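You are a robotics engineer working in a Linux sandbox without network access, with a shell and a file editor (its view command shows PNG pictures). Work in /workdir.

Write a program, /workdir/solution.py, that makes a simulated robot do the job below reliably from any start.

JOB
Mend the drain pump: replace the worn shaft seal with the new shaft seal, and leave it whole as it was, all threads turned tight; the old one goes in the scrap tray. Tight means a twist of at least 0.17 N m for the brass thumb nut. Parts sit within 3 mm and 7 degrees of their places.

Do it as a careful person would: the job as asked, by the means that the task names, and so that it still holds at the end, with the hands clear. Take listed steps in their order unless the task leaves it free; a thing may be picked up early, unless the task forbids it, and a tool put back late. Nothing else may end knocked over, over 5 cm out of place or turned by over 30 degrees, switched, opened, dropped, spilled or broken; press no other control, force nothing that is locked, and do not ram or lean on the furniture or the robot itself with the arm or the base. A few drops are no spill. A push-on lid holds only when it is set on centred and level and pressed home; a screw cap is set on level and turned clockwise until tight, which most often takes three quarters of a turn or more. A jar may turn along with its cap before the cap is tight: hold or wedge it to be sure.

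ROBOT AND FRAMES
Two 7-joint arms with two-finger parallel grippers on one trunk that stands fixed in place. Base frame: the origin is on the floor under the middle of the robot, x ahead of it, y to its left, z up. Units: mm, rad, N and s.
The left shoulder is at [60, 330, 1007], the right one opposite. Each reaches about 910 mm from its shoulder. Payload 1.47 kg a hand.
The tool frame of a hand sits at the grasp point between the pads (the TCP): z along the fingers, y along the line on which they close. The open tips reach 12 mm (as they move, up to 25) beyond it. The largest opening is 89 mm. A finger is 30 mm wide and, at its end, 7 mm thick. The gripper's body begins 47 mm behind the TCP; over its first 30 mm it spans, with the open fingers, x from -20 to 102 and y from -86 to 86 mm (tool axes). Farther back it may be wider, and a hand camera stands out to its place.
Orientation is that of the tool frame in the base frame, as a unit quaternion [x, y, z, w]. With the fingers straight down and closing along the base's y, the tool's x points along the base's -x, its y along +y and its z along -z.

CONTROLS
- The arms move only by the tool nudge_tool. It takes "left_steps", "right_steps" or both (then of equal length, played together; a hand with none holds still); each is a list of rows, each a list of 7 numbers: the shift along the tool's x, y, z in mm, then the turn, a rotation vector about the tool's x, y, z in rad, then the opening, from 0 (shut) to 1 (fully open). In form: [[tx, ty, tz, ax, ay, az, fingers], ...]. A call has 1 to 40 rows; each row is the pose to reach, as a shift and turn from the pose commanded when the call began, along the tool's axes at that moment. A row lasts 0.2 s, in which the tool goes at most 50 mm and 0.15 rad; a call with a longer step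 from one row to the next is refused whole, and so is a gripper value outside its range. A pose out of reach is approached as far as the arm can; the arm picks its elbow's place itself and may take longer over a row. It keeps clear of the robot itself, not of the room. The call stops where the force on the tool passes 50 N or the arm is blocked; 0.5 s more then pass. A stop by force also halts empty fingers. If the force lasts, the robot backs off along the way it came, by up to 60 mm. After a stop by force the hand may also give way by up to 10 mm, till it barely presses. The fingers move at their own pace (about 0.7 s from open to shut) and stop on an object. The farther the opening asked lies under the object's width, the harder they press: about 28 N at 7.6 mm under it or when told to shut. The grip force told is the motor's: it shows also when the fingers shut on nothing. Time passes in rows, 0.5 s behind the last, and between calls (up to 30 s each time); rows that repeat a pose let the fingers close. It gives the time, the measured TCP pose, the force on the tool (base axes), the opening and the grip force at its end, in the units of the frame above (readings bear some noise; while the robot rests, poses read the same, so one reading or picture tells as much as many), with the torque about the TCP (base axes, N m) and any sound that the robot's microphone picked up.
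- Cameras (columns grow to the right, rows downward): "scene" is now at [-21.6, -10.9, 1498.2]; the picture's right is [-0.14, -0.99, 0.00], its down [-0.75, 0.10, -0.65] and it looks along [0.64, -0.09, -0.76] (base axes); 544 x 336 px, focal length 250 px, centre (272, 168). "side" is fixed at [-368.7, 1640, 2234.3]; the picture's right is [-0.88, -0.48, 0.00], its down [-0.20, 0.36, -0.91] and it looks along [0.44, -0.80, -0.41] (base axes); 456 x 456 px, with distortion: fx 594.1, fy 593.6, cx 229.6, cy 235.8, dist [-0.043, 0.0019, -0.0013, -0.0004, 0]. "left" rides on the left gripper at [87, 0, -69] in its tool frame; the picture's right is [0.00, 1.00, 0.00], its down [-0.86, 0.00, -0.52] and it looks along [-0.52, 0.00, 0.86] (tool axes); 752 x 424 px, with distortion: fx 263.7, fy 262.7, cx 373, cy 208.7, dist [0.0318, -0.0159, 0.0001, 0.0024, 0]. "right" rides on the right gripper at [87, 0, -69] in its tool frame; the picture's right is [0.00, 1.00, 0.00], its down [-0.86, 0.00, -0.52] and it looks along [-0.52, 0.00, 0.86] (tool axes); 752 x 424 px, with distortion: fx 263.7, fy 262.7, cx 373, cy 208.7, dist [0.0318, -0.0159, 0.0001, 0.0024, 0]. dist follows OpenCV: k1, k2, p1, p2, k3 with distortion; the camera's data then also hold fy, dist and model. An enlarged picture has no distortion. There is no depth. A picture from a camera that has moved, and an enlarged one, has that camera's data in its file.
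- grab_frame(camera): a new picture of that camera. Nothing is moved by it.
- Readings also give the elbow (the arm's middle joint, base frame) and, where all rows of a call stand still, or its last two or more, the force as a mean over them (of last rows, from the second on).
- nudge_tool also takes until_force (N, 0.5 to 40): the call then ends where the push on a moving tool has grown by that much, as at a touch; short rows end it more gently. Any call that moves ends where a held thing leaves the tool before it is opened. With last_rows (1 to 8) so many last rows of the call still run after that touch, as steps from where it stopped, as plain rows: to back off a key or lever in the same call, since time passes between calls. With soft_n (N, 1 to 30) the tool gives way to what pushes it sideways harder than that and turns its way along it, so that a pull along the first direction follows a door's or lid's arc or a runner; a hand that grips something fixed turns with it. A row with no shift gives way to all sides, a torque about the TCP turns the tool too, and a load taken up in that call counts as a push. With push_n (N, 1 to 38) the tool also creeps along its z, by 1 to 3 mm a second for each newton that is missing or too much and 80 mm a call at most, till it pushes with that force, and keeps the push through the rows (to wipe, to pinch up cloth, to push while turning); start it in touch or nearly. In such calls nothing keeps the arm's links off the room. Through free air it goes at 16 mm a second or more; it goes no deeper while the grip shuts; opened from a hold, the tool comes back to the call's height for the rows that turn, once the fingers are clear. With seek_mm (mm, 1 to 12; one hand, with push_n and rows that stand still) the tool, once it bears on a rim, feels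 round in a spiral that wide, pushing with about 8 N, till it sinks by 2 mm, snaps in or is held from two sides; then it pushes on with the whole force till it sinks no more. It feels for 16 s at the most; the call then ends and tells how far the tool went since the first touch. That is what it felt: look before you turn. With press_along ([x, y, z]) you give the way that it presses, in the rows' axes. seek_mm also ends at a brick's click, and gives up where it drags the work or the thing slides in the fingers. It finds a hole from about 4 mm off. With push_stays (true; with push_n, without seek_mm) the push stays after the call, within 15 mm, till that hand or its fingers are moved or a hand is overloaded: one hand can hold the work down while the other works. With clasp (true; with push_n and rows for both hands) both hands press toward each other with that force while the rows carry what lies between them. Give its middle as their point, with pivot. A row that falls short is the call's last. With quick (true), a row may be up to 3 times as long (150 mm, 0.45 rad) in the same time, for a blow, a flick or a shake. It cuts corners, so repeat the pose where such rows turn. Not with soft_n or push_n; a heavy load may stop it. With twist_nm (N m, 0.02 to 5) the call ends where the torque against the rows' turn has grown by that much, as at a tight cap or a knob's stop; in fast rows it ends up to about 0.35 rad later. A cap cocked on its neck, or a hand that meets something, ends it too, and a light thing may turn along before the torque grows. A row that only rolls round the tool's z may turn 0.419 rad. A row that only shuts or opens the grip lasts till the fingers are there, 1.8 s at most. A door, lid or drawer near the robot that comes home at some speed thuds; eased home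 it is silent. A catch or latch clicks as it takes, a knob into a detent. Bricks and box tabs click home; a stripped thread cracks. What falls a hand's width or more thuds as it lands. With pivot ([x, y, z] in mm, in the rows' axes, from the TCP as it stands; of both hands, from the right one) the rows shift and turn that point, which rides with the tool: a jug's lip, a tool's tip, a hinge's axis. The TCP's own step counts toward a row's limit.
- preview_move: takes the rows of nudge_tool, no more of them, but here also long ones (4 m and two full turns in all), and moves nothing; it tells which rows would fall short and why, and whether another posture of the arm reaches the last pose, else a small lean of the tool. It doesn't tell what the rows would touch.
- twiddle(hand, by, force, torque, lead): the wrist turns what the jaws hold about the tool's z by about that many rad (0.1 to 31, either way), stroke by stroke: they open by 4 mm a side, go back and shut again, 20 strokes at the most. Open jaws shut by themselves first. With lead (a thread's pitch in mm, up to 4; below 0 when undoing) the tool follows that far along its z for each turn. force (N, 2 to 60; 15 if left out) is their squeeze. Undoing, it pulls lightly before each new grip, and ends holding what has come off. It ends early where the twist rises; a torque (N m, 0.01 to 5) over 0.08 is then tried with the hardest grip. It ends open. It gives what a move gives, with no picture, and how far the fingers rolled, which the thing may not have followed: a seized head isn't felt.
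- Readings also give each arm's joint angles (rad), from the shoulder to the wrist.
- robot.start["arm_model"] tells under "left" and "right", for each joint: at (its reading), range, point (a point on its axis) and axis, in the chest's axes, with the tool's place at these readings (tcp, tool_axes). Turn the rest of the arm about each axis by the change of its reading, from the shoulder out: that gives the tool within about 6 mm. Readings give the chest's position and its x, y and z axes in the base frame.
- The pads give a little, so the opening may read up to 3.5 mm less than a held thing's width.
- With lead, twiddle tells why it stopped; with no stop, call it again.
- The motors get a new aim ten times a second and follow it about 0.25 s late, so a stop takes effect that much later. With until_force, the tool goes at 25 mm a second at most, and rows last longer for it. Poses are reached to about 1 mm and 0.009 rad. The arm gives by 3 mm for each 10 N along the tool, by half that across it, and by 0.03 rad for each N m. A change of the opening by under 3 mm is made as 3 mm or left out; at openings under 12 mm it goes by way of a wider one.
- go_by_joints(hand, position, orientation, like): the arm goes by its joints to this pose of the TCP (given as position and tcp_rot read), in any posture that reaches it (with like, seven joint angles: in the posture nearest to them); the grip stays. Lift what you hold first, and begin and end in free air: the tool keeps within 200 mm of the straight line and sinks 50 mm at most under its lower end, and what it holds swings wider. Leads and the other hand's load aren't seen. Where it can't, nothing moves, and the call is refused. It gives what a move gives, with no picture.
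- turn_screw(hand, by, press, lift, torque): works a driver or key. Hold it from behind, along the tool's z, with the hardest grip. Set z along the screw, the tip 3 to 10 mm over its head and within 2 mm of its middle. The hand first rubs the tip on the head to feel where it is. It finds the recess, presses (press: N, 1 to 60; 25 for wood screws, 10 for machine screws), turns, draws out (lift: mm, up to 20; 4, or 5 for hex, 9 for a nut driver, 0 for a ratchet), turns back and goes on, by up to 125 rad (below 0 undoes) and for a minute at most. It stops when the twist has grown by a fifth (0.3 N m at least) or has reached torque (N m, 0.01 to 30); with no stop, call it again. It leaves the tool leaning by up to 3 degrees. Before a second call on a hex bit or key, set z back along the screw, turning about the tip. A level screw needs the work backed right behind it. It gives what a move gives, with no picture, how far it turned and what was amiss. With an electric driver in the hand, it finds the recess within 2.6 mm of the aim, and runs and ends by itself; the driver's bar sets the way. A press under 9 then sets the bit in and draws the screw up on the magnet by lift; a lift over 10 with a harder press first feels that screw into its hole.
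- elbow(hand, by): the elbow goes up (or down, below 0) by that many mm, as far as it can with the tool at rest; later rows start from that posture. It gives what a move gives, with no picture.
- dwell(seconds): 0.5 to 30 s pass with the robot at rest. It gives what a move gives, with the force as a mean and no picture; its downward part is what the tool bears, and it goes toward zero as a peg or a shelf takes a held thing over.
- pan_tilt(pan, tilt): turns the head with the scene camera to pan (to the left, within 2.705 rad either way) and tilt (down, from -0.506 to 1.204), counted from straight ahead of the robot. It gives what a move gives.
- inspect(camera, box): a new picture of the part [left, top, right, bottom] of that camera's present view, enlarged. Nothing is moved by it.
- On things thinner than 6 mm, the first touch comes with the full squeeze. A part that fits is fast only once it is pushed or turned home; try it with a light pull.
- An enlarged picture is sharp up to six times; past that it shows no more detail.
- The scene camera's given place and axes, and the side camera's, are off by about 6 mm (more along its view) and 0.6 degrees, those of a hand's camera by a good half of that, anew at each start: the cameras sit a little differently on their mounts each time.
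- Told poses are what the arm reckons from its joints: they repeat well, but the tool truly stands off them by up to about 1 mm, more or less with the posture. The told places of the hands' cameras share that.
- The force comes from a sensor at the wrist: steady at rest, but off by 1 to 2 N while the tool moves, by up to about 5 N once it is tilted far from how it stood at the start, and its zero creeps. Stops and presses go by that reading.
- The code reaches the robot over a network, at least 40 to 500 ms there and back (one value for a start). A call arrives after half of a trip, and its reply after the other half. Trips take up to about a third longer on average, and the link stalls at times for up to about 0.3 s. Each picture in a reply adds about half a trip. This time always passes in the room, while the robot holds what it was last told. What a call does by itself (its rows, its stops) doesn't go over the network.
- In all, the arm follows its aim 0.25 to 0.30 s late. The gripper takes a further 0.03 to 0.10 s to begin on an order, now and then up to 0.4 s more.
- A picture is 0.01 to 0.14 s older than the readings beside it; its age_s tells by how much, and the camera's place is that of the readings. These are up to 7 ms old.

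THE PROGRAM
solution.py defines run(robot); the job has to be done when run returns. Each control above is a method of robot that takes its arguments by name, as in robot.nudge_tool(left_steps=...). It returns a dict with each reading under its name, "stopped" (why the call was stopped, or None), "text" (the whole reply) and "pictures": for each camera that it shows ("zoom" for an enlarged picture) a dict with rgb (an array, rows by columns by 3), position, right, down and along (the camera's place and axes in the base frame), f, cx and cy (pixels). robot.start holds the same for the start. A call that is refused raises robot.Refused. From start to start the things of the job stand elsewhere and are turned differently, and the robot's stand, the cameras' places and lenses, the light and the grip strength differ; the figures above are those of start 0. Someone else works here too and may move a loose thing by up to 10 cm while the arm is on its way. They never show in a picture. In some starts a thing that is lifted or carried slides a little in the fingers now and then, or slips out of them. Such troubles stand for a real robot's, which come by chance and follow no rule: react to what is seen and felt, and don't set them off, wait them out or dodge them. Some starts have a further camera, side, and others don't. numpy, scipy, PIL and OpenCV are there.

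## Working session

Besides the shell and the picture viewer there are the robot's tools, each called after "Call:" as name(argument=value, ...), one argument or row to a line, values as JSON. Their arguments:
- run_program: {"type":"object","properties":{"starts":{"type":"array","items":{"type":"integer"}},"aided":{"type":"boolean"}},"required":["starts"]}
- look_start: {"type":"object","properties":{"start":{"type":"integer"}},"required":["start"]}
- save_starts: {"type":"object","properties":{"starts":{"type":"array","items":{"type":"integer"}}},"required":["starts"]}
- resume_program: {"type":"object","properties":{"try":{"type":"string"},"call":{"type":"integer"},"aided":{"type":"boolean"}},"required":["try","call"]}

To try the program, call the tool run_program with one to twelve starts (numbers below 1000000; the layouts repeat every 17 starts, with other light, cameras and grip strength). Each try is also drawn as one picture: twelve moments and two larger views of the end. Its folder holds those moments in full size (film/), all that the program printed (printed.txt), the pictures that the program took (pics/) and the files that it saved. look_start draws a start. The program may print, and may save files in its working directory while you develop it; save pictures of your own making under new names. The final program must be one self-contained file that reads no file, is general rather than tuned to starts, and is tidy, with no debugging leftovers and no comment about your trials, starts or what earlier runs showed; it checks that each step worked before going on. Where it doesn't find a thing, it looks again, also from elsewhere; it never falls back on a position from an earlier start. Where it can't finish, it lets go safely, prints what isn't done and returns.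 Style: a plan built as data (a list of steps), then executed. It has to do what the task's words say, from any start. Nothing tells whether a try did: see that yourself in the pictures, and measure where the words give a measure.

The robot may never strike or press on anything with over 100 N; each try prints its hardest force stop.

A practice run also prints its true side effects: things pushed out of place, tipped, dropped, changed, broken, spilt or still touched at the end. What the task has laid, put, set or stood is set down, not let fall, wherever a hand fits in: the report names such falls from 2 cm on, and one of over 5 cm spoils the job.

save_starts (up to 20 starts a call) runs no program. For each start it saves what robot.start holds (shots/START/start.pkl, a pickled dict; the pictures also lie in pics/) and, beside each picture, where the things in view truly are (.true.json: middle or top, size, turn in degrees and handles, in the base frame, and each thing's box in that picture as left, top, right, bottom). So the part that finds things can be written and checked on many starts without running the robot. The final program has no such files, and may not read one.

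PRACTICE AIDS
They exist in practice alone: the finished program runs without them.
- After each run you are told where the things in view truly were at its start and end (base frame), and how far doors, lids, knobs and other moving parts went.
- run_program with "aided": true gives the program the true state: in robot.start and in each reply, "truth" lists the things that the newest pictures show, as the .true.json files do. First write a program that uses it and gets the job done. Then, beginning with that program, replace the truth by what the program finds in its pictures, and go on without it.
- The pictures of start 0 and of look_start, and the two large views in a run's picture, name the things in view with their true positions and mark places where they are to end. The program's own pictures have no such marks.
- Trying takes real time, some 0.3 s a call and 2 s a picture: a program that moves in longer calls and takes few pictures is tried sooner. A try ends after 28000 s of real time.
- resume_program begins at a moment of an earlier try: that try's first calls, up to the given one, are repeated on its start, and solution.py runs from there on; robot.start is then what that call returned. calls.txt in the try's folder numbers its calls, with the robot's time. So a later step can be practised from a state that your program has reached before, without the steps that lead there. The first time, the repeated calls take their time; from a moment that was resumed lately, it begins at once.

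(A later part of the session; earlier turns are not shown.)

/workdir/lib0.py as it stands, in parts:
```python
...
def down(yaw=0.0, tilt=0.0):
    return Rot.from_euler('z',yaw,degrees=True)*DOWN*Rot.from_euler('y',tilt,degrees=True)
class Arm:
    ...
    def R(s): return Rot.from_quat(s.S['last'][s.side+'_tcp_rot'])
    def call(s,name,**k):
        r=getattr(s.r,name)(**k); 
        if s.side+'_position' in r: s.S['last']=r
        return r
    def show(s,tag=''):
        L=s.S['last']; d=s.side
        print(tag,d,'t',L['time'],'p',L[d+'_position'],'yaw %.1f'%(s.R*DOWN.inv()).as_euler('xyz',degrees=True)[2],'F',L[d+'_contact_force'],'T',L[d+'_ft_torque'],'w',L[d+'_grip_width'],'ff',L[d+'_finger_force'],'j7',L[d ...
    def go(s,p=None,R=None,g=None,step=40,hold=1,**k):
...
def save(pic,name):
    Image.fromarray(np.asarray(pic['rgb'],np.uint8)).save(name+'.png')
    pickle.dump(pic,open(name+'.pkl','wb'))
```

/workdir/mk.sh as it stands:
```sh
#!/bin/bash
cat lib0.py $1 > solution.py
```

Call:
run_program(
  starts=[0],
  aided=true,
)

```text
start 0: the program ran to its end; ended at 11 s after 10 calls; force stops 0; side effects: none; picture: runs/002_start0/film.png
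truly, at the start (base frame, mm): new shaft seal middle [709.0, -82.0, 748.0], turned -113.0 degrees; back plate middle [665.0, 30.0, 798.0], turned -90.0 degrees; pump cover middle [661.0, 30.0, 824.0], turned -90.0 degrees; brass thumb nut middle [720.0, 30.0, 840.0], turned -90.0 degrees; brass thumb nut middle [642.0, 80.0, 840.0], turned -90.0 degrees; brass thumb nut middle [642.0, -20.0, 840.0], turned -90.0 degrees; scrap tray top [519.0, -139.0, 744.0], turned -40.0 degrees; scrap tray middle [519.0, -139.0, 752.0], turned -40.0 degrees; pump kit board middle [620.0, 30.0, 735.0], turned -90.0 degrees; pump motor middle [665.0, 30.0, 792.0], turned -90.0 degrees
truly, at the end (base frame, mm): new shaft seal middle [709.0, -82.0, 748.0], turned -113.0 degrees; back plate middle [665.0, 30.0, 798.0], turned -90.0 degrees; impeller middle [665.0, 30.0, 818.0], turned -90.0 degrees; pump cover middle [661.0, 30.0, 824.0], turned -90.0 degrees; impeller cap middle [665.0, 30.0, 835.0], turned -90.0 degrees; brass thumb nut middle [720.0, 30.0, 840.0], turned -90.0 degrees; brass thumb nut middle [642.0, 80.0, 840.0], turned -90.0 degrees; brass thumb nut middle [642.0, -20.0, 840.0], turned -90.0 degrees; scrap tray top [519.0, -139.0, 744.0], turned -40.0 degrees; pump motor middle [665.0, 30.0, 792.0], turned -90.0 degrees; pump kit board middle [620.0, 30.0, 735.0], turned -90.0 degrees; scrap tray middle [519.0, -139.0, 752.0], turned -40.0 degrees; leaflet middle [927.0, 98.0, 863.0], turned -91.0 degrees
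]}, {'name': 'back plate', 'centre': [665.0, 30.0, 798.0], 'size': [92.0, 92.0, 20.0], 'yaw': -90.0, 'tilt': 0, 'foot_top_z': [788.0, 808.0]}, {'name': 'pump cover', 'centre': [661.0, 30.0, 824.0], 'size': [116.0, 135.0, 60.0], 'yaw': -90.0, 'tilt': 0, 'foot_top_z': [794.0, 854.0]}, {'name': 'brass thumb nut', 'centre': [720.0, 30.0, 840.0], 'size': [25.0, 25.0, 16.0], 'yaw': -90.0, 'tilt': 0, 'foot_top_z': [832.0, 848.0]}, {'name': 'brass thumb nut', 'centre': [642.0, 80.0, 840.0], 'size': [25.0, 25.0, 16.0], 'yaw': -90.0, 'tilt': 0, 'foot_top_z': [832.0, 848.0]}, {'name': 'brass thumb nut', 'centre': [642.0, -20.0, 840.0], 'size': [25.0, 25.0, 16.0], 'yaw': -90.0, 'tilt': 0, 'foot_top_z': [832.0, 848.0]}, {'name': 'scrap tray', 'top': [519.0, -139.0, 744.0], 'size': [108.0, 88.0], 'yaw': -40.0}, {'name': 'scrap tray', 'centre': [519.0, -139.0, 752.0], 'size': [120.0, 100.0, 24.0], 'yaw': -40.0, 'tilt': 0, 'foot_top_z': [740.0, 764.0]}, {'name': 'pump kit board', 'centre': [620.0, 30.0, 735.0], 'size': [660.0, 340.0, 10.0], 'yaw': -90.0, 'tilt': 0, 'foot_top_z': [730.0, 740.0]}, {'name': 'pump motor', 'centre': [665.0, 30.0, 792.0], 'size': [156.0, 156.0, 104.0], 'yaw': -90.0, 'tilt': 0, 'foot_top_z': [740.0, 844.0]}]
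3.95 times; it has an f, cx and cy of its own
time: 2.8
left_position: [415.2, 204.4, 1090.3]
left_tcp_rot: [0.0, 1.0, 0.0, 0.0]
left_contact_force: [-0.2, 0.2, -0.1]
left_ft_torque: [-0.02, -0.04, 0.0]
left_grip_width: 88.8
left_finger_force: 0.0
left_joint angles: [0.654, -0.354, -0.255, 2.03, -0.089, 1.457, -2.717]
left_elbow: [24.9, 373.0, 1299.0]
right_position: [559.9, 30.1, 959.8]
right_tcp_rot: [0.0, 1.0, 0.002, 0.0]
right_contact_force: [0.4, -0.3, 0.3]
right_ft_torque: [0.05, 0.04, 0.0]
right_grip_width: 88.8
right_finger_force: 0.0
right_joint angles: [0.887, 0.539, -0.365, 1.361, 0.195, 1.274, -2.628]
right_elbow: [195.8, -193.1, 1233.1]
right joints allow a turn about the tool's z of: [6.109, -0.524]
chest position: [0.1, -0.0, 1007.1]
chest axes: [[1.0, 0.0, 0.0], [0.0, 1.0, 0.0], [0.0, 0.0, 1.0]]
head pan, tilt: [-0.136, 0.866]
[]
 right t 6.3 p [620.1, 30.4, 1000.3] yaw 0.3 F [1.0, 0.1, -0.8] T [0.0, 0.03, 0.0] w 88.8 ff 0.1 j7 -2.185 stop None
 right t 8.5 p [620.4, 29.9, 999.7] yaw 0.3 F [0.1, -0.3, -0.6] T [0.03, 0.01, 0.0] w 88.8 ff 0.1 j7 -2.644 stop None
 right t 10.4 p [664.2, 29.7, 919.6] yaw -0.1 F [-0.2, -0.1, -0.1] T [0.01, -0.03, 0.0] w 88.8 ff 0.0 j7 -2.655 stop None
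1.92 times; it has an f, cx and cy of its own
```

```bash
cd /workdir; ls -R runs/002_start0; cat runs/002_start0/calls.txt
```

```text
runs/002_start0:
calls.txt
film
film.png
pics
printed.txt
r1.pkl
r1.png
r2.pkl
r2.png
r3.pkl
r3.png
r3z.pkl
r3z.png
sheet.pkl
sheet.png
solution.py

runs/002_start0/film:
00_0s.png
01_0s.png
02_0s.png
03_6s.png
04_6s.png
05_6s.png
06_6s.png
07_6s.png
08_6s.png
09_11s.png
10_11s.png
11_11s.png

runs/002_start0/pics:
000_left.json
000_left.png
000_right.json
000_right.png
000_scene.json
000_scene.png
000_side.json
000_side.png
001_zoom.json
001_zoom.png
006_right.json
006_right.png
008_right.json
008_right.png
010_right.json
010_right.png
011_zoom.json
011_zoom.png
1 0.1 s inspect
2 2.8 s nudge_tool
3 4.5 s nudge_tool
4 6.3 s nudge_tool
5 6.4 s grab_frame
6 8.5 s nudge_tool
7 8.6 s grab_frame
8 10.4 s nudge_tool
9 10.5 s grab_frame
10 10.8 s inspect
```

View /workdir/runs/002_start0/film.png

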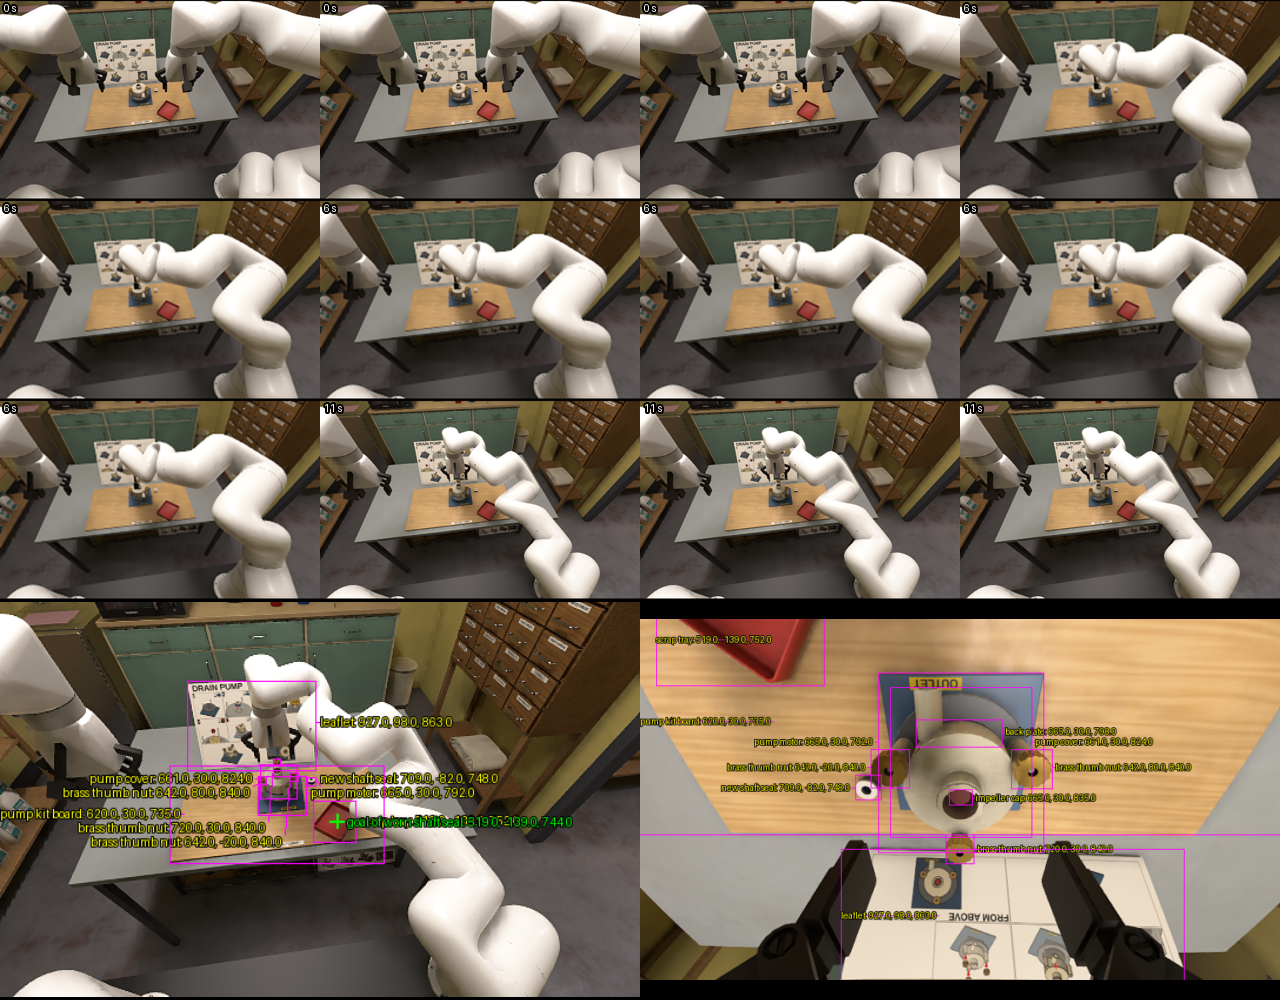

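View /workdir/runs/002_start0/sheet.png

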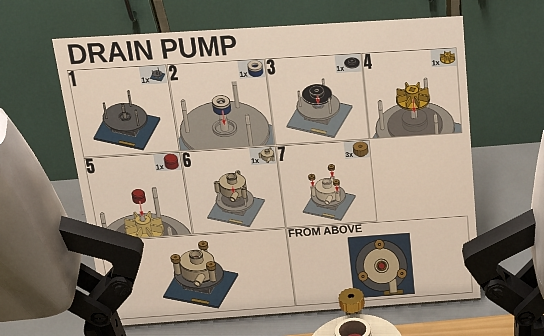

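View /workdir/runs/002_start0/r1.png

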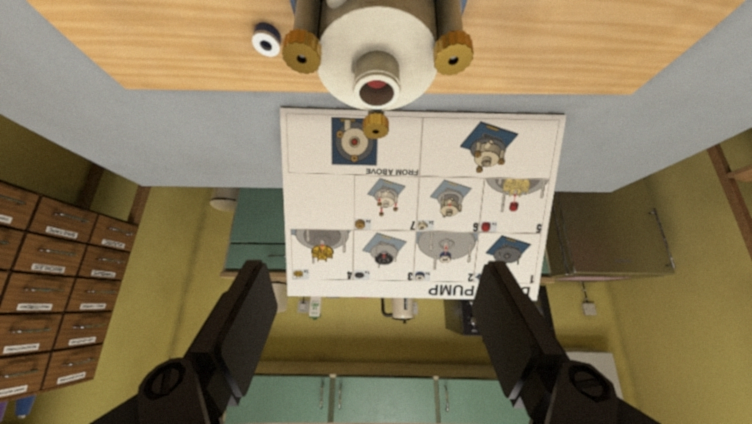

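View /workdir/runs/002_start0/r3z.png

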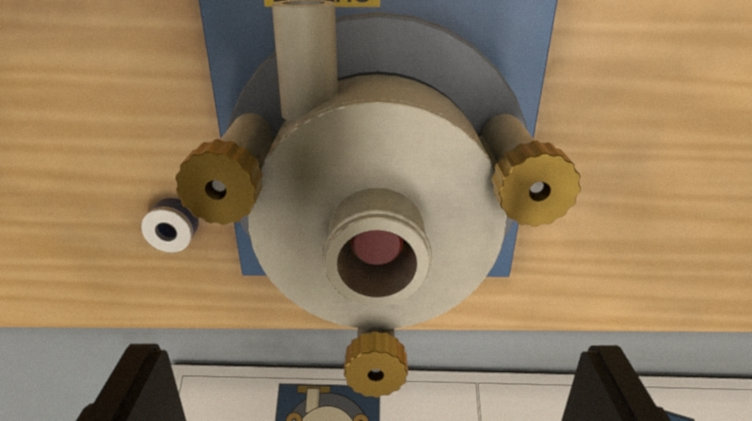

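```bash
cd /workdir; cat > e1.py <<'E'
def run(robot):
    S={'last':robot.start}
    L=Arm(robot,'left',S); R=Arm(robot,'right',S)
    r=L.go([415,330,1090])
    r=R.go([720,98,1010],down(0,-40)); R.show()
    r=R.go([790,98,930],down(0,-40)); R.show()
    r=robot.grab_frame(camera='right'); save(r['pictures']['right'],'r1')
    pic=r['pictures']['right']
    for i,(x,y) in enumerate([(x,y) for y in (0,130,260) for x in (130,370)]):
        r=robot.inspect(camera='right',box=[x,y,x+260,y+146]); save(r['pictures']['zoom'],'z%d'%i)
    r=R.go([620,30,1000],down(0,-20)); R.show()
    r=R.go([520,30,880],down(0,-30)); R.show()
    r=robot.grab_frame(camera='right'); save(r['pictures']['right'],'r2')
    r=robot.inspect(camera='right',box=[226,80,526,300]); save(r['pictures']['zoom'],'r2z')
    r=R.go([540,30,820],down(0,-45)); R.show()
    r=robot.grab_frame(camera='right'); save(r['pictures']['right'],'r3')
    r=robot.inspect(camera='right',box=[226,80,526,300]); save(r['pictures']['zoom'],'r3z')
E
./mk.sh e1.py
```

```text
(no output)
```

Call:
run_program(
  starts=[0],
  aided=true,
)

```text
start 0: the program ran to its end; ended at 16 s after 17 calls; force stops 0; side effects: none; picture: runs/003_start0/film.png
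truly, at the start (base frame, mm): new shaft seal middle [709.0, -82.0, 748.0], turned -113.0 degrees; back plate middle [665.0, 30.0, 798.0], turned -90.0 degrees; pump cover middle [661.0, 30.0, 824.0], turned -90.0 degrees; brass thumb nut middle [720.0, 30.0, 840.0], turned -90.0 degrees; brass thumb nut middle [642.0, 80.0, 840.0], turned -90.0 degrees; brass thumb nut middle [642.0, -20.0, 840.0], turned -90.0 degrees; scrap tray top [519.0, -139.0, 744.0], turned -40.0 degrees; scrap tray middle [519.0, -139.0, 752.0], turned -40.0 degrees; pump kit board middle [620.0, 30.0, 735.0], turned -90.0 degrees; pump motor middle [665.0, 30.0, 792.0], turned -90.0 degrees
truly, at the end (base frame, mm): new shaft seal middle [709.0, -82.0, 748.0], turned -113.0 degrees; back plate middle [665.0, 30.0, 798.0], turned -90.0 degrees; pump cover middle [661.0, 30.0, 824.0], turned -90.0 degrees; brass thumb nut middle [720.0, 30.0, 840.0], turned -90.0 degrees; brass thumb nut middle [642.0, 80.0, 840.0], turned -90.0 degrees; brass thumb nut middle [642.0, -20.0, 840.0], turned -90.0 degrees; scrap tray top [519.0, -139.0, 744.0], turned -40.0 degrees; pump kit board middle [620.0, 30.0, 735.0], turned -90.0 degrees; pump motor middle [665.0, 30.0, 792.0], turned -90.0 degrees; scrap tray middle [519.0, -139.0, 752.0], turned -40.0 degrees; leaflet middle [927.0, 98.0, 863.0], turned -91.0 degrees
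 right t 4.7 p [719.6, 98.0, 1009.1] yaw 0.1 F [1.0, 0.0, -0.7] T [0.0, 0.04, 0.0] w 88.8 ff 0.1 j7 -2.342 stop None
 right t 6.7 p [783.5, 97.5, 938.0] yaw 0.1 F [0.9, 0.1, -0.6] T [-0.01, 0.03, -0.01] w 88.8 ff 0.1 j7 -2.417 stop None
 right t 11.8 p [620.7, 29.4, 999.2] yaw -0.1 F [0.4, -0.4, -0.7] T [0.06, 0.03, 0.02] w 88.8 ff 0.1 j7 -2.498 stop None
 right t 13.5 p [518.7, 29.9, 879.8] yaw -0.1 F [0.7, 0.0, -0.4] T [-0.01, 0.06, 0.0] w 88.8 ff 0.0 j7 -1.953 stop None
 right t 15.3 p [540.5, 30.7, 820.9] yaw 0.1 F [0.9, -0.1, -0.5] T [0.01, 0.04, 0.01] w 88.8 ff 0.1 j7 -1.307 stop None
```

```bash
cd /workdir; cat > mont.py <<'E'
import sys
from PIL import Image, ImageDraw
out=sys.argv[1]; cols=int(sys.argv[2]); sc=float(sys.argv[3]); fs=sys.argv[4:]
rot = sc<0; sc=abs(sc)
ims=[Image.open(f).convert('RGB') for f in fs]
ims=[i.resize((int(i.width*sc),int(i.height*sc)),Image.LANCZOS) for i in ims]
if rot: ims=[i.rotate(180) for i in ims]
w=max(i.width for i in ims); h=max(i.height for i in ims)
W=Image.new('RGB',(w*cols,h*((len(ims)+cols-1)//cols)))
for k,i in enumerate(ims):
    ImageDraw.Draw(i).text((3,3),'/'.join(fs[k].split('/')[-2:]),fill=(0,255,0))
    W.paste(i,(w*(k%cols),h*(k//cols)))
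W.save(out)
E
d=runs/003_start0; python3 mont.py tmp/a.png 2 -1 $d/z5.png $d/z4.png $d/z3.png $d/z2.png $d/z1.png $d/z0.png;  python3 mont.py tmp/b.png 2 -1 $d/r2z.png $d/r3z.png
```

```text
(no output)
```

View /workdir/tmp/a.png

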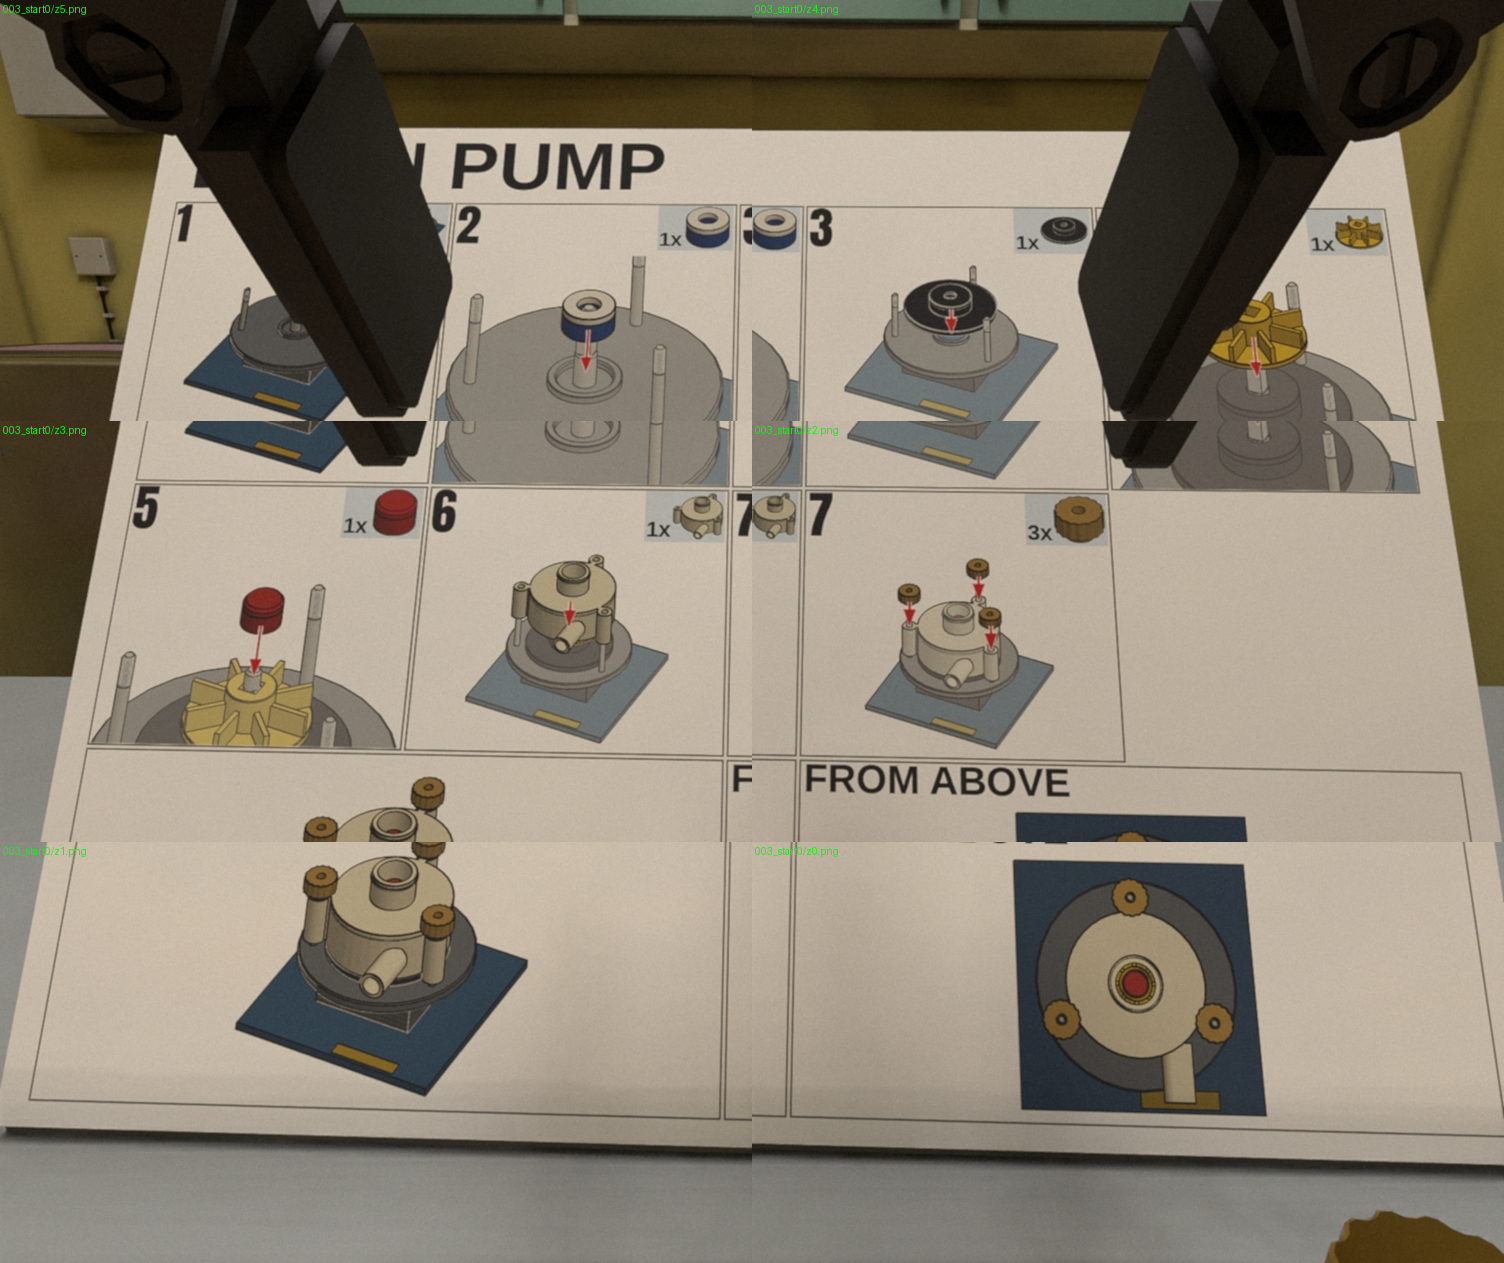

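View /workdir/tmp/b.png

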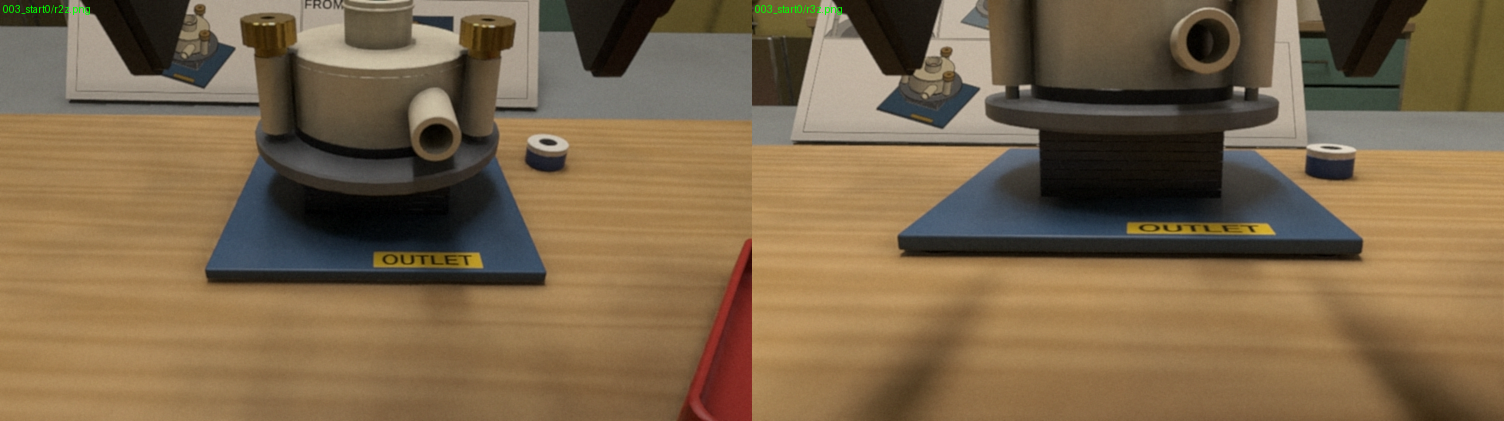

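```bash
cd /workdir; cat > e1.py <<'E'
def short(r):
    keys=('time','left_position','left_tcp_rot','left_contact','left_ft','left_grip_w','left_finger_f','left_joint a','left_elbow','right_position','right_tcp_rot','right_contact','right_ft','right_grip_w','right_finger_f','right_joint a','right_elbow','chest','head')
    print('   >>',' | '.join(l for l in r['text'].split('\n') if not l.startswith(keys)))
def run(robot):
    S={'last':robot.start}
    L=Arm(robot,'left',S); R=Arm(robot,'right',S)
    R.go([366,-300,1100])
    L.go([540,250,800]); 
    for w in (88.8,60,40,25,10,0):
        L.go([540,250,772],g=w/88.8,hold=4); L.show()
        r=L.go([540,250,745],step=1.0,until_force=2,hold=0); L.show('touch')
        r=L.call('dwell',seconds=0.5); L.show('dwell')
    short(r); print(list(r.keys()))
    L.go([540,250,900],g=0.45)
    L.go([665,30,920]); r=robot.grab_frame(camera='left')
    for t in r['truth']: print(t)
    for x in (700,710,720,730):
        p0,R0=L.p,L.R
        d=R0.inv().apply(np.array([x,30,858])-p0)
        r=robot.preview_move(left_steps=[[*map(float,d),0,0,0,0.45]]); short(r)
    L.go([642,80,920]); L.go([642,80,859],step=15); L.go([642,80,859]); L.show()
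    r=L.call('twiddle',hand='left',by=-6.28,lead=-2); L.show(); short(r); print(list(r.keys()))
    r=robot.grab_frame(camera='left')
    for t in r['truth']:
        if 'nut' in t['name']: print(t)
E
./mk.sh e1.py
```

```text
(no output)
```

Call:
run_program(
  starts=[0],
  aided=true,
)

```text
start 0: the program ran to its end; ended at 81 s after 32 calls; force stops 0; side effects: none; picture: runs/004_start0/film.png
truly, at the start (base frame, mm): new shaft seal middle [709.0, -82.0, 748.0], turned -113.0 degrees; back plate middle [665.0, 30.0, 798.0], turned -90.0 degrees; pump cover middle [661.0, 30.0, 824.0], turned -90.0 degrees; brass thumb nut middle [720.0, 30.0, 840.0], turned -90.0 degrees; brass thumb nut middle [642.0, 80.0, 840.0], turned -90.0 degrees; brass thumb nut middle [642.0, -20.0, 840.0], turned -90.0 degrees; scrap tray top [519.0, -139.0, 744.0], turned -40.0 degrees; scrap tray middle [519.0, -139.0, 752.0], turned -40.0 degrees; pump kit board middle [620.0, 30.0, 735.0], turned -90.0 degrees; pump motor middle [665.0, 30.0, 792.0], turned -90.0 degrees
truly, at the end (base frame, mm): new shaft seal middle [709.0, -82.0, 748.0], turned -113.0 degrees; back plate middle [665.0, 30.0, 798.0], turned -90.0 degrees; pump cover middle [660.0, 30.0, 824.0], turned -90.0 degrees; impeller cap middle [665.0, 30.0, 835.0], turned -90.0 degrees; brass thumb nut middle [720.0, 30.0, 840.0], turned -90.0 degrees; brass thumb nut middle [642.0, 80.0, 841.0], turned -90.0 degrees; brass thumb nut middle [642.0, -20.0, 840.0], turned -90.0 degrees; scrap tray top [519.0, -139.0, 744.0], turned -40.0 degrees; pump motor middle [665.0, 30.0, 792.0], turned -90.0 degrees; pump kit board middle [620.0, 30.0, 735.0], turned -90.0 degrees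; scrap tray middle [519.0, -139.0, 752.0], turned -40.0 degrees; leaflet middle [927.0, 98.0, 863.0], turned -91.0 degrees; valve kit board middle [905.0, 254.0, 551.0], turned -90.0 degrees
[25.0, 25.0, 16.0], 'yaw': -90.0, 'tilt': 0, 'foot_top_z': [832.0, 848.0]}
{'name': 'scrap tray', 'top': [519.0, -139.0, 744.0], 'size': [108.0, 88.0], 'yaw': -40.0}
{'name': 'pump motor', 'centre': [665.0, 30.0, 792.0], 'size': [156.0, 156.0, 104.0], 'yaw': -90.0, 'tilt': 0, 'foot_top_z': [740.0, 844.0]}
{'name': 'pump kit board', 'centre': [620.0, 30.0, 735.0], 'size': [660.0, 340.0, 10.0], 'yaw': -90.0, 'tilt': 0, 'foot_top_z': [730.0, 740.0]}
{'name': 'scrap tray', 'centre': [519.0, -139.0, 752.0], 'size': [120.0, 100.0, 24.0], 'yaw': -40.0, 'tilt': 0, 'foot_top_z': [740.0, 764.0]}
{'name': 'leaflet', 'centre': [927.0, 98.0, 863.0], 'size': [420.0, 193.0, 265.0], 'yaw': -91.0, 'tilt': 0, 'foot_top_z': [730.0, 995.0]}
   >> every row is in reach
   >> every row is in reach
   >> left hand would fall short: row 1 (row 1: the arm is stretched; short by 15.0 mm and 0.0 rad; no clear posture reaches the last pose from here; it does with the tool turned by [0.0, -0.262, 0.0] rad about the base axes)
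   >> left hand would fall short: row 1 (row 1: the arm is stretched; short by 30.0 mm and 0.0 rad; no clear posture reaches the last pose from here; it does with the tool turned by [0.0, -0.524, 0.0] rad about the base axes)
 left t 47.7 p [641.8, 80.2, 859.4] yaw 0.0 F [0.0, 0.1, -0.2] T [0.0, -0.01, -0.01] w 40.0 ff 0.0 j7 -2.697 stop None
 left t 81.1 p [641.9, 79.7, 861.5] yaw 179.0 F [0.1, 0.0, -0.3] T [0.0, 0.0, -0.01] w 36.8 ff 0.1 j7 0.283 stop None
   >> left_mean force: [-0.06, 0.06, -0.09] | right_mean force: [0.03, -0.26, -0.27] | fingers rolled: -6.283 | strokes: 4
['stopped', 'text', 'time', 'left_position', 'left_tcp_rot', 'left_contact_force', 'left_mean force', 'left_ft_torque', 'left_grip_width', 'left_finger_force', 'left_joint angles', 'left_elbow', 'right_position', 'right_tcp_rot', 'right_contact_force', 'right_mean force', 'right_ft_torque', 'right_grip_width', 'right_finger_force', 'right_joint angles', 'right_elbow', 'chest position', 'chest axes', 'head pan, tilt', 'fingers rolled', 'strokes', 'truth', 'pictures']
{'name': 'brass thumb nut', 'centre': [720.0, 30.0, 840.0], 'size': [25.0, 25.0, 16.0], 'yaw': -90.0, 'tilt': 0, 'foot_top_z': [832.0, 848.0]}
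{'name': 'brass thumb nut', 'centre': [642.0, 80.0, 841.0], 'size': [25.0, 25.0, 16.0], 'yaw': -90.0, 'tilt': 0, 'foot_top_z': [833.0, 849.0]}
{'name': 'brass thumb nut', 'centre': [642.0, -20.0, 840.0], 'size': [25.0, 25.0, 16.0], 'yaw': -90.0, 'tilt': 0, 'foot_top_z': [832.0, 848.0]}
```

```bash
cd /workdir; cut -c1-200 runs/004_start0/printed.txt | head -34
```

```text
 left t 5.9 p [539.6, 249.3, 771.9] yaw 0.0 F [0.0, -0.1, 0.0] T [0.03, -0.02, 0.0] w 88.8 ff 0.1 j7 -3.075 stop None
touch left t 11.0 p [541.0, 250.1, 752.2] yaw 0.0 F [-0.2, 0.0, 0.4] T [0.0, -0.03, 0.01] w 88.8 ff 0.0 j7 -2.979 stop stopped in row 22 (left hand): the force on the tool changed by as much as was as
dwell left t 12.1 p [541.0, 250.1, 752.2] yaw 0.0 F [0.0, 0.0, 0.3] T [0.0, -0.01, 0.0] w 88.8 ff 0.0 j7 -2.979 stop None
 left t 13.7 p [539.3, 250.2, 771.5] yaw 0.0 F [-0.1, 0.2, 0.0] T [-0.03, -0.01, 0.0] w 60.0 ff 0.0 j7 -2.978 stop None
touch left t 16.9 p [539.6, 250.0, 761.2] yaw 0.0 F [-0.1, 0.0, -0.2] T [0.0, -0.03, 0.01] w 60.0 ff 0.1 j7 -2.976 stop stopped in row 13 (left hand): the force on the tool changed by as much as was a
dwell left t 18.0 p [539.5, 250.0, 761.2] yaw 0.0 F [0.2, 0.0, 0.2] T [0.0, 0.02, 0.0] w 60.0 ff 0.1 j7 -2.976 stop None
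 left t 19.6 p [539.6, 250.1, 771.9] yaw 0.0 F [0.0, 0.1, 0.1] T [0.0, -0.01, 0.0] w 40.0 ff 0.1 j7 -2.974 stop None
touch left t 22.2 p [540.2, 249.9, 763.9] yaw 0.0 F [0.2, 0.0, 0.3] T [0.0, -0.01, 0.0] w 40.0 ff 0.1 j7 -2.974 stop stopped in row 10 (left hand): the force on the tool changed by as much as was aske
dwell left t 23.3 p [540.1, 249.9, 763.9] yaw 0.0 F [-0.2, 0.4, 0.4] T [-0.06, -0.02, -0.01] w 40.0 ff 0.0 j7 -2.974 stop None
 left t 24.9 p [539.8, 250.0, 772.0] yaw 0.0 F [-0.1, 0.3, 0.2] T [-0.04, -0.02, -0.01] w 24.8 ff 0.0 j7 -2.972 stop None
touch left t 27.5 p [540.1, 250.2, 765.0] yaw 0.0 F [-0.3, 0.0, 0.1] T [0.0, -0.06, -0.01] w 24.8 ff 0.2 j7 -2.972 stop stopped in row 10 (left hand): the force on the tool changed by as much as was a
dwell left t 28.6 p [540.1, 250.2, 765.0] yaw 0.0 F [-0.1, 0.2, 0.2] T [-0.02, -0.03, 0.0] w 24.8 ff 0.1 j7 -2.972 stop None
 left t 30.2 p [540.1, 249.9, 771.9] yaw 0.0 F [0.0, 0.1, 0.2] T [-0.01, 0.0, -0.01] w 9.9 ff 0.0 j7 -2.971 stop None
touch left t 32.7 p [540.5, 249.9, 765.0] yaw 0.0 F [-0.1, 0.1, 0.4] T [-0.02, -0.03, 0.0] w 9.9 ff 0.1 j7 -2.971 stop stopped in row 10 (left hand): the force on the tool changed by as much as was as
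dwell left t 33.8 p [540.4, 249.9, 765.0] yaw 0.0 F [0.1, 0.0, 0.3] T [0.01, 0.0, -0.01] w 9.9 ff 0.1 j7 -2.971 stop None
 left t 35.4 p [540.2, 250.0, 771.6] yaw 0.0 F [0.0, 0.3, -0.3] T [-0.03, -0.01, -0.01] w 0.0 ff 23.0 j7 -2.971 stop None
touch left t 38.1 p [539.7, 250.1, 764.2] yaw 0.0 F [0.0, -0.1, 0.6] T [0.02, 0.03, 0.0] w 0.0 ff 22.4 j7 -2.969 stop stopped in row 10 (left hand): the force on the tool changed by as much as was ask
dwell left t 39.1 p [539.9, 250.1, 764.2] yaw 0.0 F [0.0, 0.2, 0.1] T [-0.03, -0.01, 0.0] w 0.0 ff 22.7 j7 -2.969 stop None
   >> left_mean force: [0.05, 0.12, 0.24] | right_mean force: [0.08, -0.43, -0.28]
['stopped', 'text', 'time', 'left_position', 'left_tcp_rot', 'left_contact_force', 'left_mean force', 'left_ft_torque', 'left_grip_width', 'left_finger_force', 'left_joint angles', 'left_elbow', 'righ
{'name': 'new shaft seal', 'centre': [709.0, -82.0, 748.0], 'size': [26.0, 26.0, 16.0], 'yaw': -113.0, 'tilt': 0, 'foot_top_z': [740.0, 756.0]}
{'name': 'back plate', 'centre': [665.0, 30.0, 798.0], 'size': [92.0, 92.0, 20.0], 'yaw': -90.0, 'tilt': 0, 'foot_top_z': [788.0, 808.0]}
{'name': 'pump cover', 'centre': [661.0, 30.0, 824.0], 'size': [116.0, 135.0, 60.0], 'yaw': -90.0, 'tilt': 0, 'foot_top_z': [794.0, 854.0]}
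{'name': 'impeller cap', 'centre': [665.0, 30.0, 835.0], 'size': [18.0, 18.0, 13.0], 'yaw': -90.0, 'tilt': 0, 'foot_top_z': [828.0, 841.0]}
{'name': 'brass thumb nut', 'centre': [720.0, 30.0, 840.0], 'size': [25.0, 25.0, 16.0], 'yaw': -90.0, 'tilt': 0, 'foot_top_z': [832.0, 848.0]}
{'name': 'brass thumb nut', 'centre': [642.0, 80.0, 840.0], 'size': [25.0, 25.0, 16.0], 'yaw': -90.0, 'tilt': 0, 'foot_top_z': [832.0, 848.0]}
{'name': 'brass thumb nut', 'centre': [642.0, -20.0, 840.0], 'size': [25.0, 25.0, 16.0], 'yaw': -90.0, 'tilt': 0, 'foot_top_z': [832.0, 848.0]}
{'name': 'scrap tray', 'top': [519.0, -139.0, 744.0], 'size': [108.0, 88.0], 'yaw': -40.0}
{'name': 'pump motor', 'centre': [665.0, 30.0, 792.0], 'size': [156.0, 156.0, 104.0], 'yaw': -90.0, 'tilt': 0, 'foot_top_z': [740.0, 844.0]}
{'name': 'pump kit board', 'centre': [620.0, 30.0, 735.0], 'size': [660.0, 340.0, 10.0], 'yaw': -90.0, 'tilt': 0, 'foot_top_z': [730.0, 740.0]}
{'name': 'scrap tray', 'centre': [519.0, -139.0, 752.0], 'size': [120.0, 100.0, 24.0], 'yaw': -40.0, 'tilt': 0, 'foot_top_z': [740.0, 764.0]}
{'name': 'leaflet', 'centre': [927.0, 98.0, 863.0], 'size': [420.0, 193.0, 265.0], 'yaw': -91.0, 'tilt': 0, 'foot_top_z': [730.0, 995.0]}
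   >> every row is in reach
   >> every row is in reach
```

View /workdir/runs/004_start0/film.png

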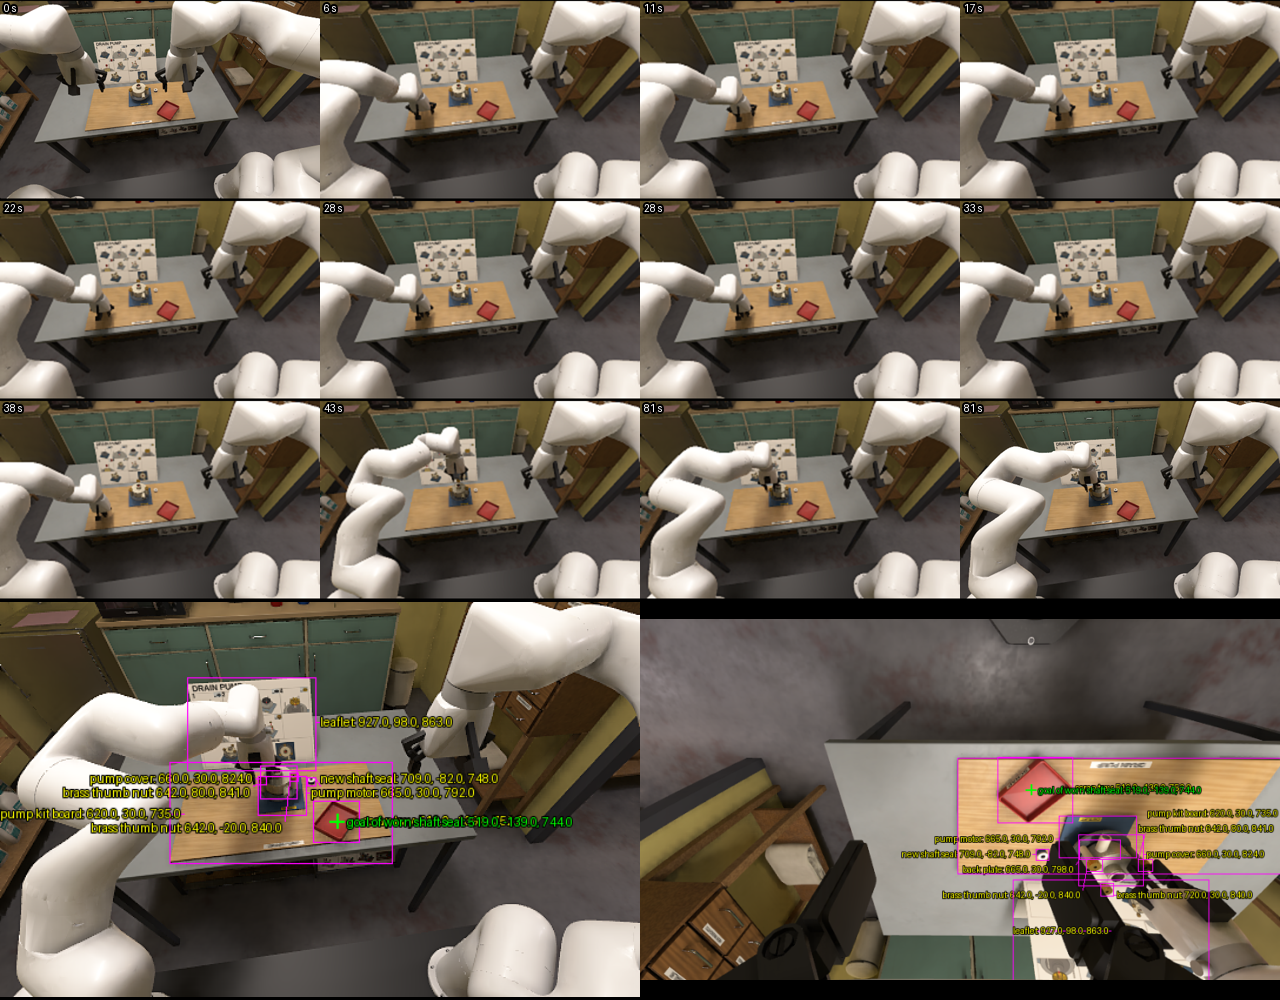

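```bash
cd /workdir; cat >> lib0.py <<'E'
def short(r):
    keys=('time','left_position','left_tcp_rot','left_contact','left_ft','left_grip_w','left_finger_f','left_joint a','left_elbow','right_position','right_tcp_rot','right_contact','right_ft','right_grip_w','right_finger_f','right_joint a','right_elbow','chest','head')
    print('   >>',' | '.join(l for l in r['text'].split('\n') if not l.startswith(keys)))
def truth(robot,*names,cam='scene'):
    r=robot.grab_frame(camera=cam)
    for t in r['truth']:
        if any(n in t['name'] for n in names): print('      T',t['name'],t.get('centre'),t['size'],t['yaw'],t.get('tilt'))
    return r
E
cat > e1.py <<'E'
def run(robot):
    S={'last':robot.start}
    L=Arm(robot,'left',S); R=Arm(robot,'right',S)
    for i in range(12):
        r=L.call('twiddle',hand='left',by=-6.28,lead=-1.25); L.show(); short(r)
        truth(robot,'nut',cam='left')
        if r['left_finger_force']>3: break
    r=robot.grab_frame(camera='left'); save(r['pictures']['left'],'a')
    L.g=0
    L.go(L.p+[0,0,30]); L.show()
    r=truth(robot,'nut',cam='left'); save(r['pictures']['left'],'b')
E
./mk.sh e1.py
```

```text
(no output)
```

Call:
resume_program(
  try="004_start0",
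  call=31,
  aided=true,
)

```text
start 0: the program ran to its end; ended at 280 s after 15 calls; force stops 0; side effects: pump nut2 is still touched; picture: runs/005_start0/film.png
truly, at the start (base frame, mm): new shaft seal middle [709.0, -82.0, 748.0], turned -113.0 degrees; back plate middle [665.0, 30.0, 798.0], turned -90.0 degrees; pump cover middle [661.0, 30.0, 824.0], turned -90.0 degrees; brass thumb nut middle [720.0, 30.0, 840.0], turned -90.0 degrees; brass thumb nut middle [642.0, 80.0, 840.0], turned -90.0 degrees; brass thumb nut middle [642.0, -20.0, 840.0], turned -90.0 degrees; scrap tray top [519.0, -139.0, 744.0], turned -40.0 degrees; scrap tray middle [519.0, -139.0, 752.0], turned -40.0 degrees; pump kit board middle [620.0, 30.0, 735.0], turned -90.0 degrees; pump motor middle [665.0, 30.0, 792.0], turned -90.0 degrees
truly, at the end (base frame, mm): new shaft seal middle [709.0, -82.0, 748.0], turned -113.0 degrees; back plate middle [665.0, 30.0, 798.0], turned -90.0 degrees; pump cover middle [660.0, 30.0, 824.0], turned -90.0 degrees; brass thumb nut middle [720.0, 30.0, 840.0], turned -90.0 degrees; brass thumb nut middle [642.0, 80.0, 882.0], turned 60.0 degrees; brass thumb nut middle [642.0, -20.0, 840.0], turned -90.0 degrees; scrap tray top [519.0, -139.0, 744.0], turned -40.0 degrees; pump motor middle [665.0, 30.0, 792.0], turned -90.0 degrees; pump kit board middle [620.0, 30.0, 735.0], turned -90.0 degrees; leaflet middle [927.0, 98.0, 863.0], turned -91.0 degrees; scrap tray middle [519.0, -139.0, 752.0], turned -40.0 degrees
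3, -0.06] | right_mean force: [0.01, -0.21, 0.26] | fingers rolled: -6.283 | strokes: 4
      T brass thumb nut [720.0, 30.0, 840.0] [25.0, 25.0, 16.0] -90.0 0
      T brass thumb nut [642.0, 80.0, 843.0] [25.0, 25.0, 16.0] -91.0 0
      T brass thumb nut [642.0, -20.0, 840.0] [25.0, 25.0, 16.0] -90.0 0
 left t 193.0 p [641.4, 79.5, 864.1] yaw 178.7 F [0.1, 0.1, 0.1] T [-0.03, 0.01, 0.0] w 38.1 ff 0.0 j7 0.405 stop None
   >> left_mean force: [-0.2, 0.13, -0.13] | right_mean force: [0.1, -0.28, 0.29] | fingers rolled: -6.283 | strokes: 4
      T brass thumb nut [720.0, 30.0, 840.0] [25.0, 25.0, 16.0] -90.0 0
      T brass thumb nut [642.0, 80.0, 844.0] [25.0, 25.0, 16.0] -91.0 0
      T brass thumb nut [642.0, -20.0, 840.0] [25.0, 25.0, 16.0] -90.0 0
 left t 230.7 p [641.7, 79.1, 865.8] yaw 179.1 F [-0.2, 0.2, 0.0] T [-0.02, -0.02, 0.0] w 38.1 ff 0.1 j7 0.422 stop None
   >> left_mean force: [-0.19, 0.06, -0.01] | right_mean force: [0.32, -0.15, 0.31] | fingers rolled: -6.283 | strokes: 4
      T brass thumb nut [720.0, 30.0, 840.0] [25.0, 25.0, 16.0] -90.0 0
      T brass thumb nut [642.0, 80.0, 845.0] [25.0, 25.0, 16.0] -91.0 0
      T brass thumb nut [642.0, -20.0, 840.0] [25.0, 25.0, 16.0] -90.0 0
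 left t 270.1 p [642.6, 79.6, 867.0] yaw 179.1 F [-0.6, 0.2, 0.0] T [-0.04, -0.09, -0.01] w 38.1 ff 0.0 j7 0.424 stop None
   >> left_mean force: [-0.33, 0.03, -0.07] | right_mean force: [0.4, -0.14, 0.27] | fingers rolled: -6.283 | strokes: 4
      T brass thumb nut [720.0, 30.0, 840.0] [25.0, 25.0, 16.0] -90.0 0
      T brass thumb nut [642.0, 80.0, 846.0] [25.0, 25.0, 16.0] -91.0 0
      T brass thumb nut [642.0, -20.0, 840.0] [25.0, 25.0, 16.0] -90.0 0
 left t 278.8 p [641.7, 79.7, 872.7] yaw -30.7 F [-0.1, -0.1, -0.5] T [0.01, -0.03, -0.01] w 25.3 ff 28.3 j7 2.864 stop it has come off its thread and is still held
   >> fingers rolled: -2.618 | strokes: 2 | stopped: it has come off its thread and is still held
      T brass thumb nut [720.0, 30.0, 840.0] [25.0, 25.0, 16.0] -90.0 0
      T brass thumb nut [642.0, 80.0, 851.0] [25.0, 25.0, 16.0] 60.0 3
      T brass thumb nut [642.0, -20.0, 840.0] [25.0, 25.0, 16.0] -90.0 0
 left t 280.3 p [642.0, 79.7, 903.5] yaw -30.7 F [-0.6, 0.1, -0.4] T [-0.01, -0.11, 0.0] w 25.3 ff 27.7 j7 2.873 stop None
      T brass thumb nut [720.0, 30.0, 840.0] [25.0, 25.0, 16.0] -90.0 0
      T brass thumb nut [642.0, 80.0, 882.0] [25.0, 25.0, 16.0] 60.0 3
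      T brass thumb nut [642.0, -20.0, 840.0] [25.0, 25.0, 16.0] -90.0 0
```

```bash
cd /workdir; ls runs; cat runs/005_start0/calls.txt | tail -18; python3 mont.py tmp/a.png 2 1 runs/005_start0/a.png runs/005_start0/b.png
```

```text
002_start0
003_start0
004_start0
005_start0
29 46.7 s nudge_tool
30 47.7 s nudge_tool
31 81.1 s twiddle
32 117.7 s twiddle
33 117.8 s grab_frame
34 154.7 s twiddle
35 154.8 s grab_frame
36 193.0 s twiddle
37 193.1 s grab_frame
38 230.7 s twiddle
39 230.8 s grab_frame
40 270.1 s twiddle
41 270.1 s grab_frame
42 278.8 s twiddle
43 278.9 s grab_frame
44 279.0 s grab_frame
45 280.3 s nudge_tool
46 280.3 s grab_frame
```

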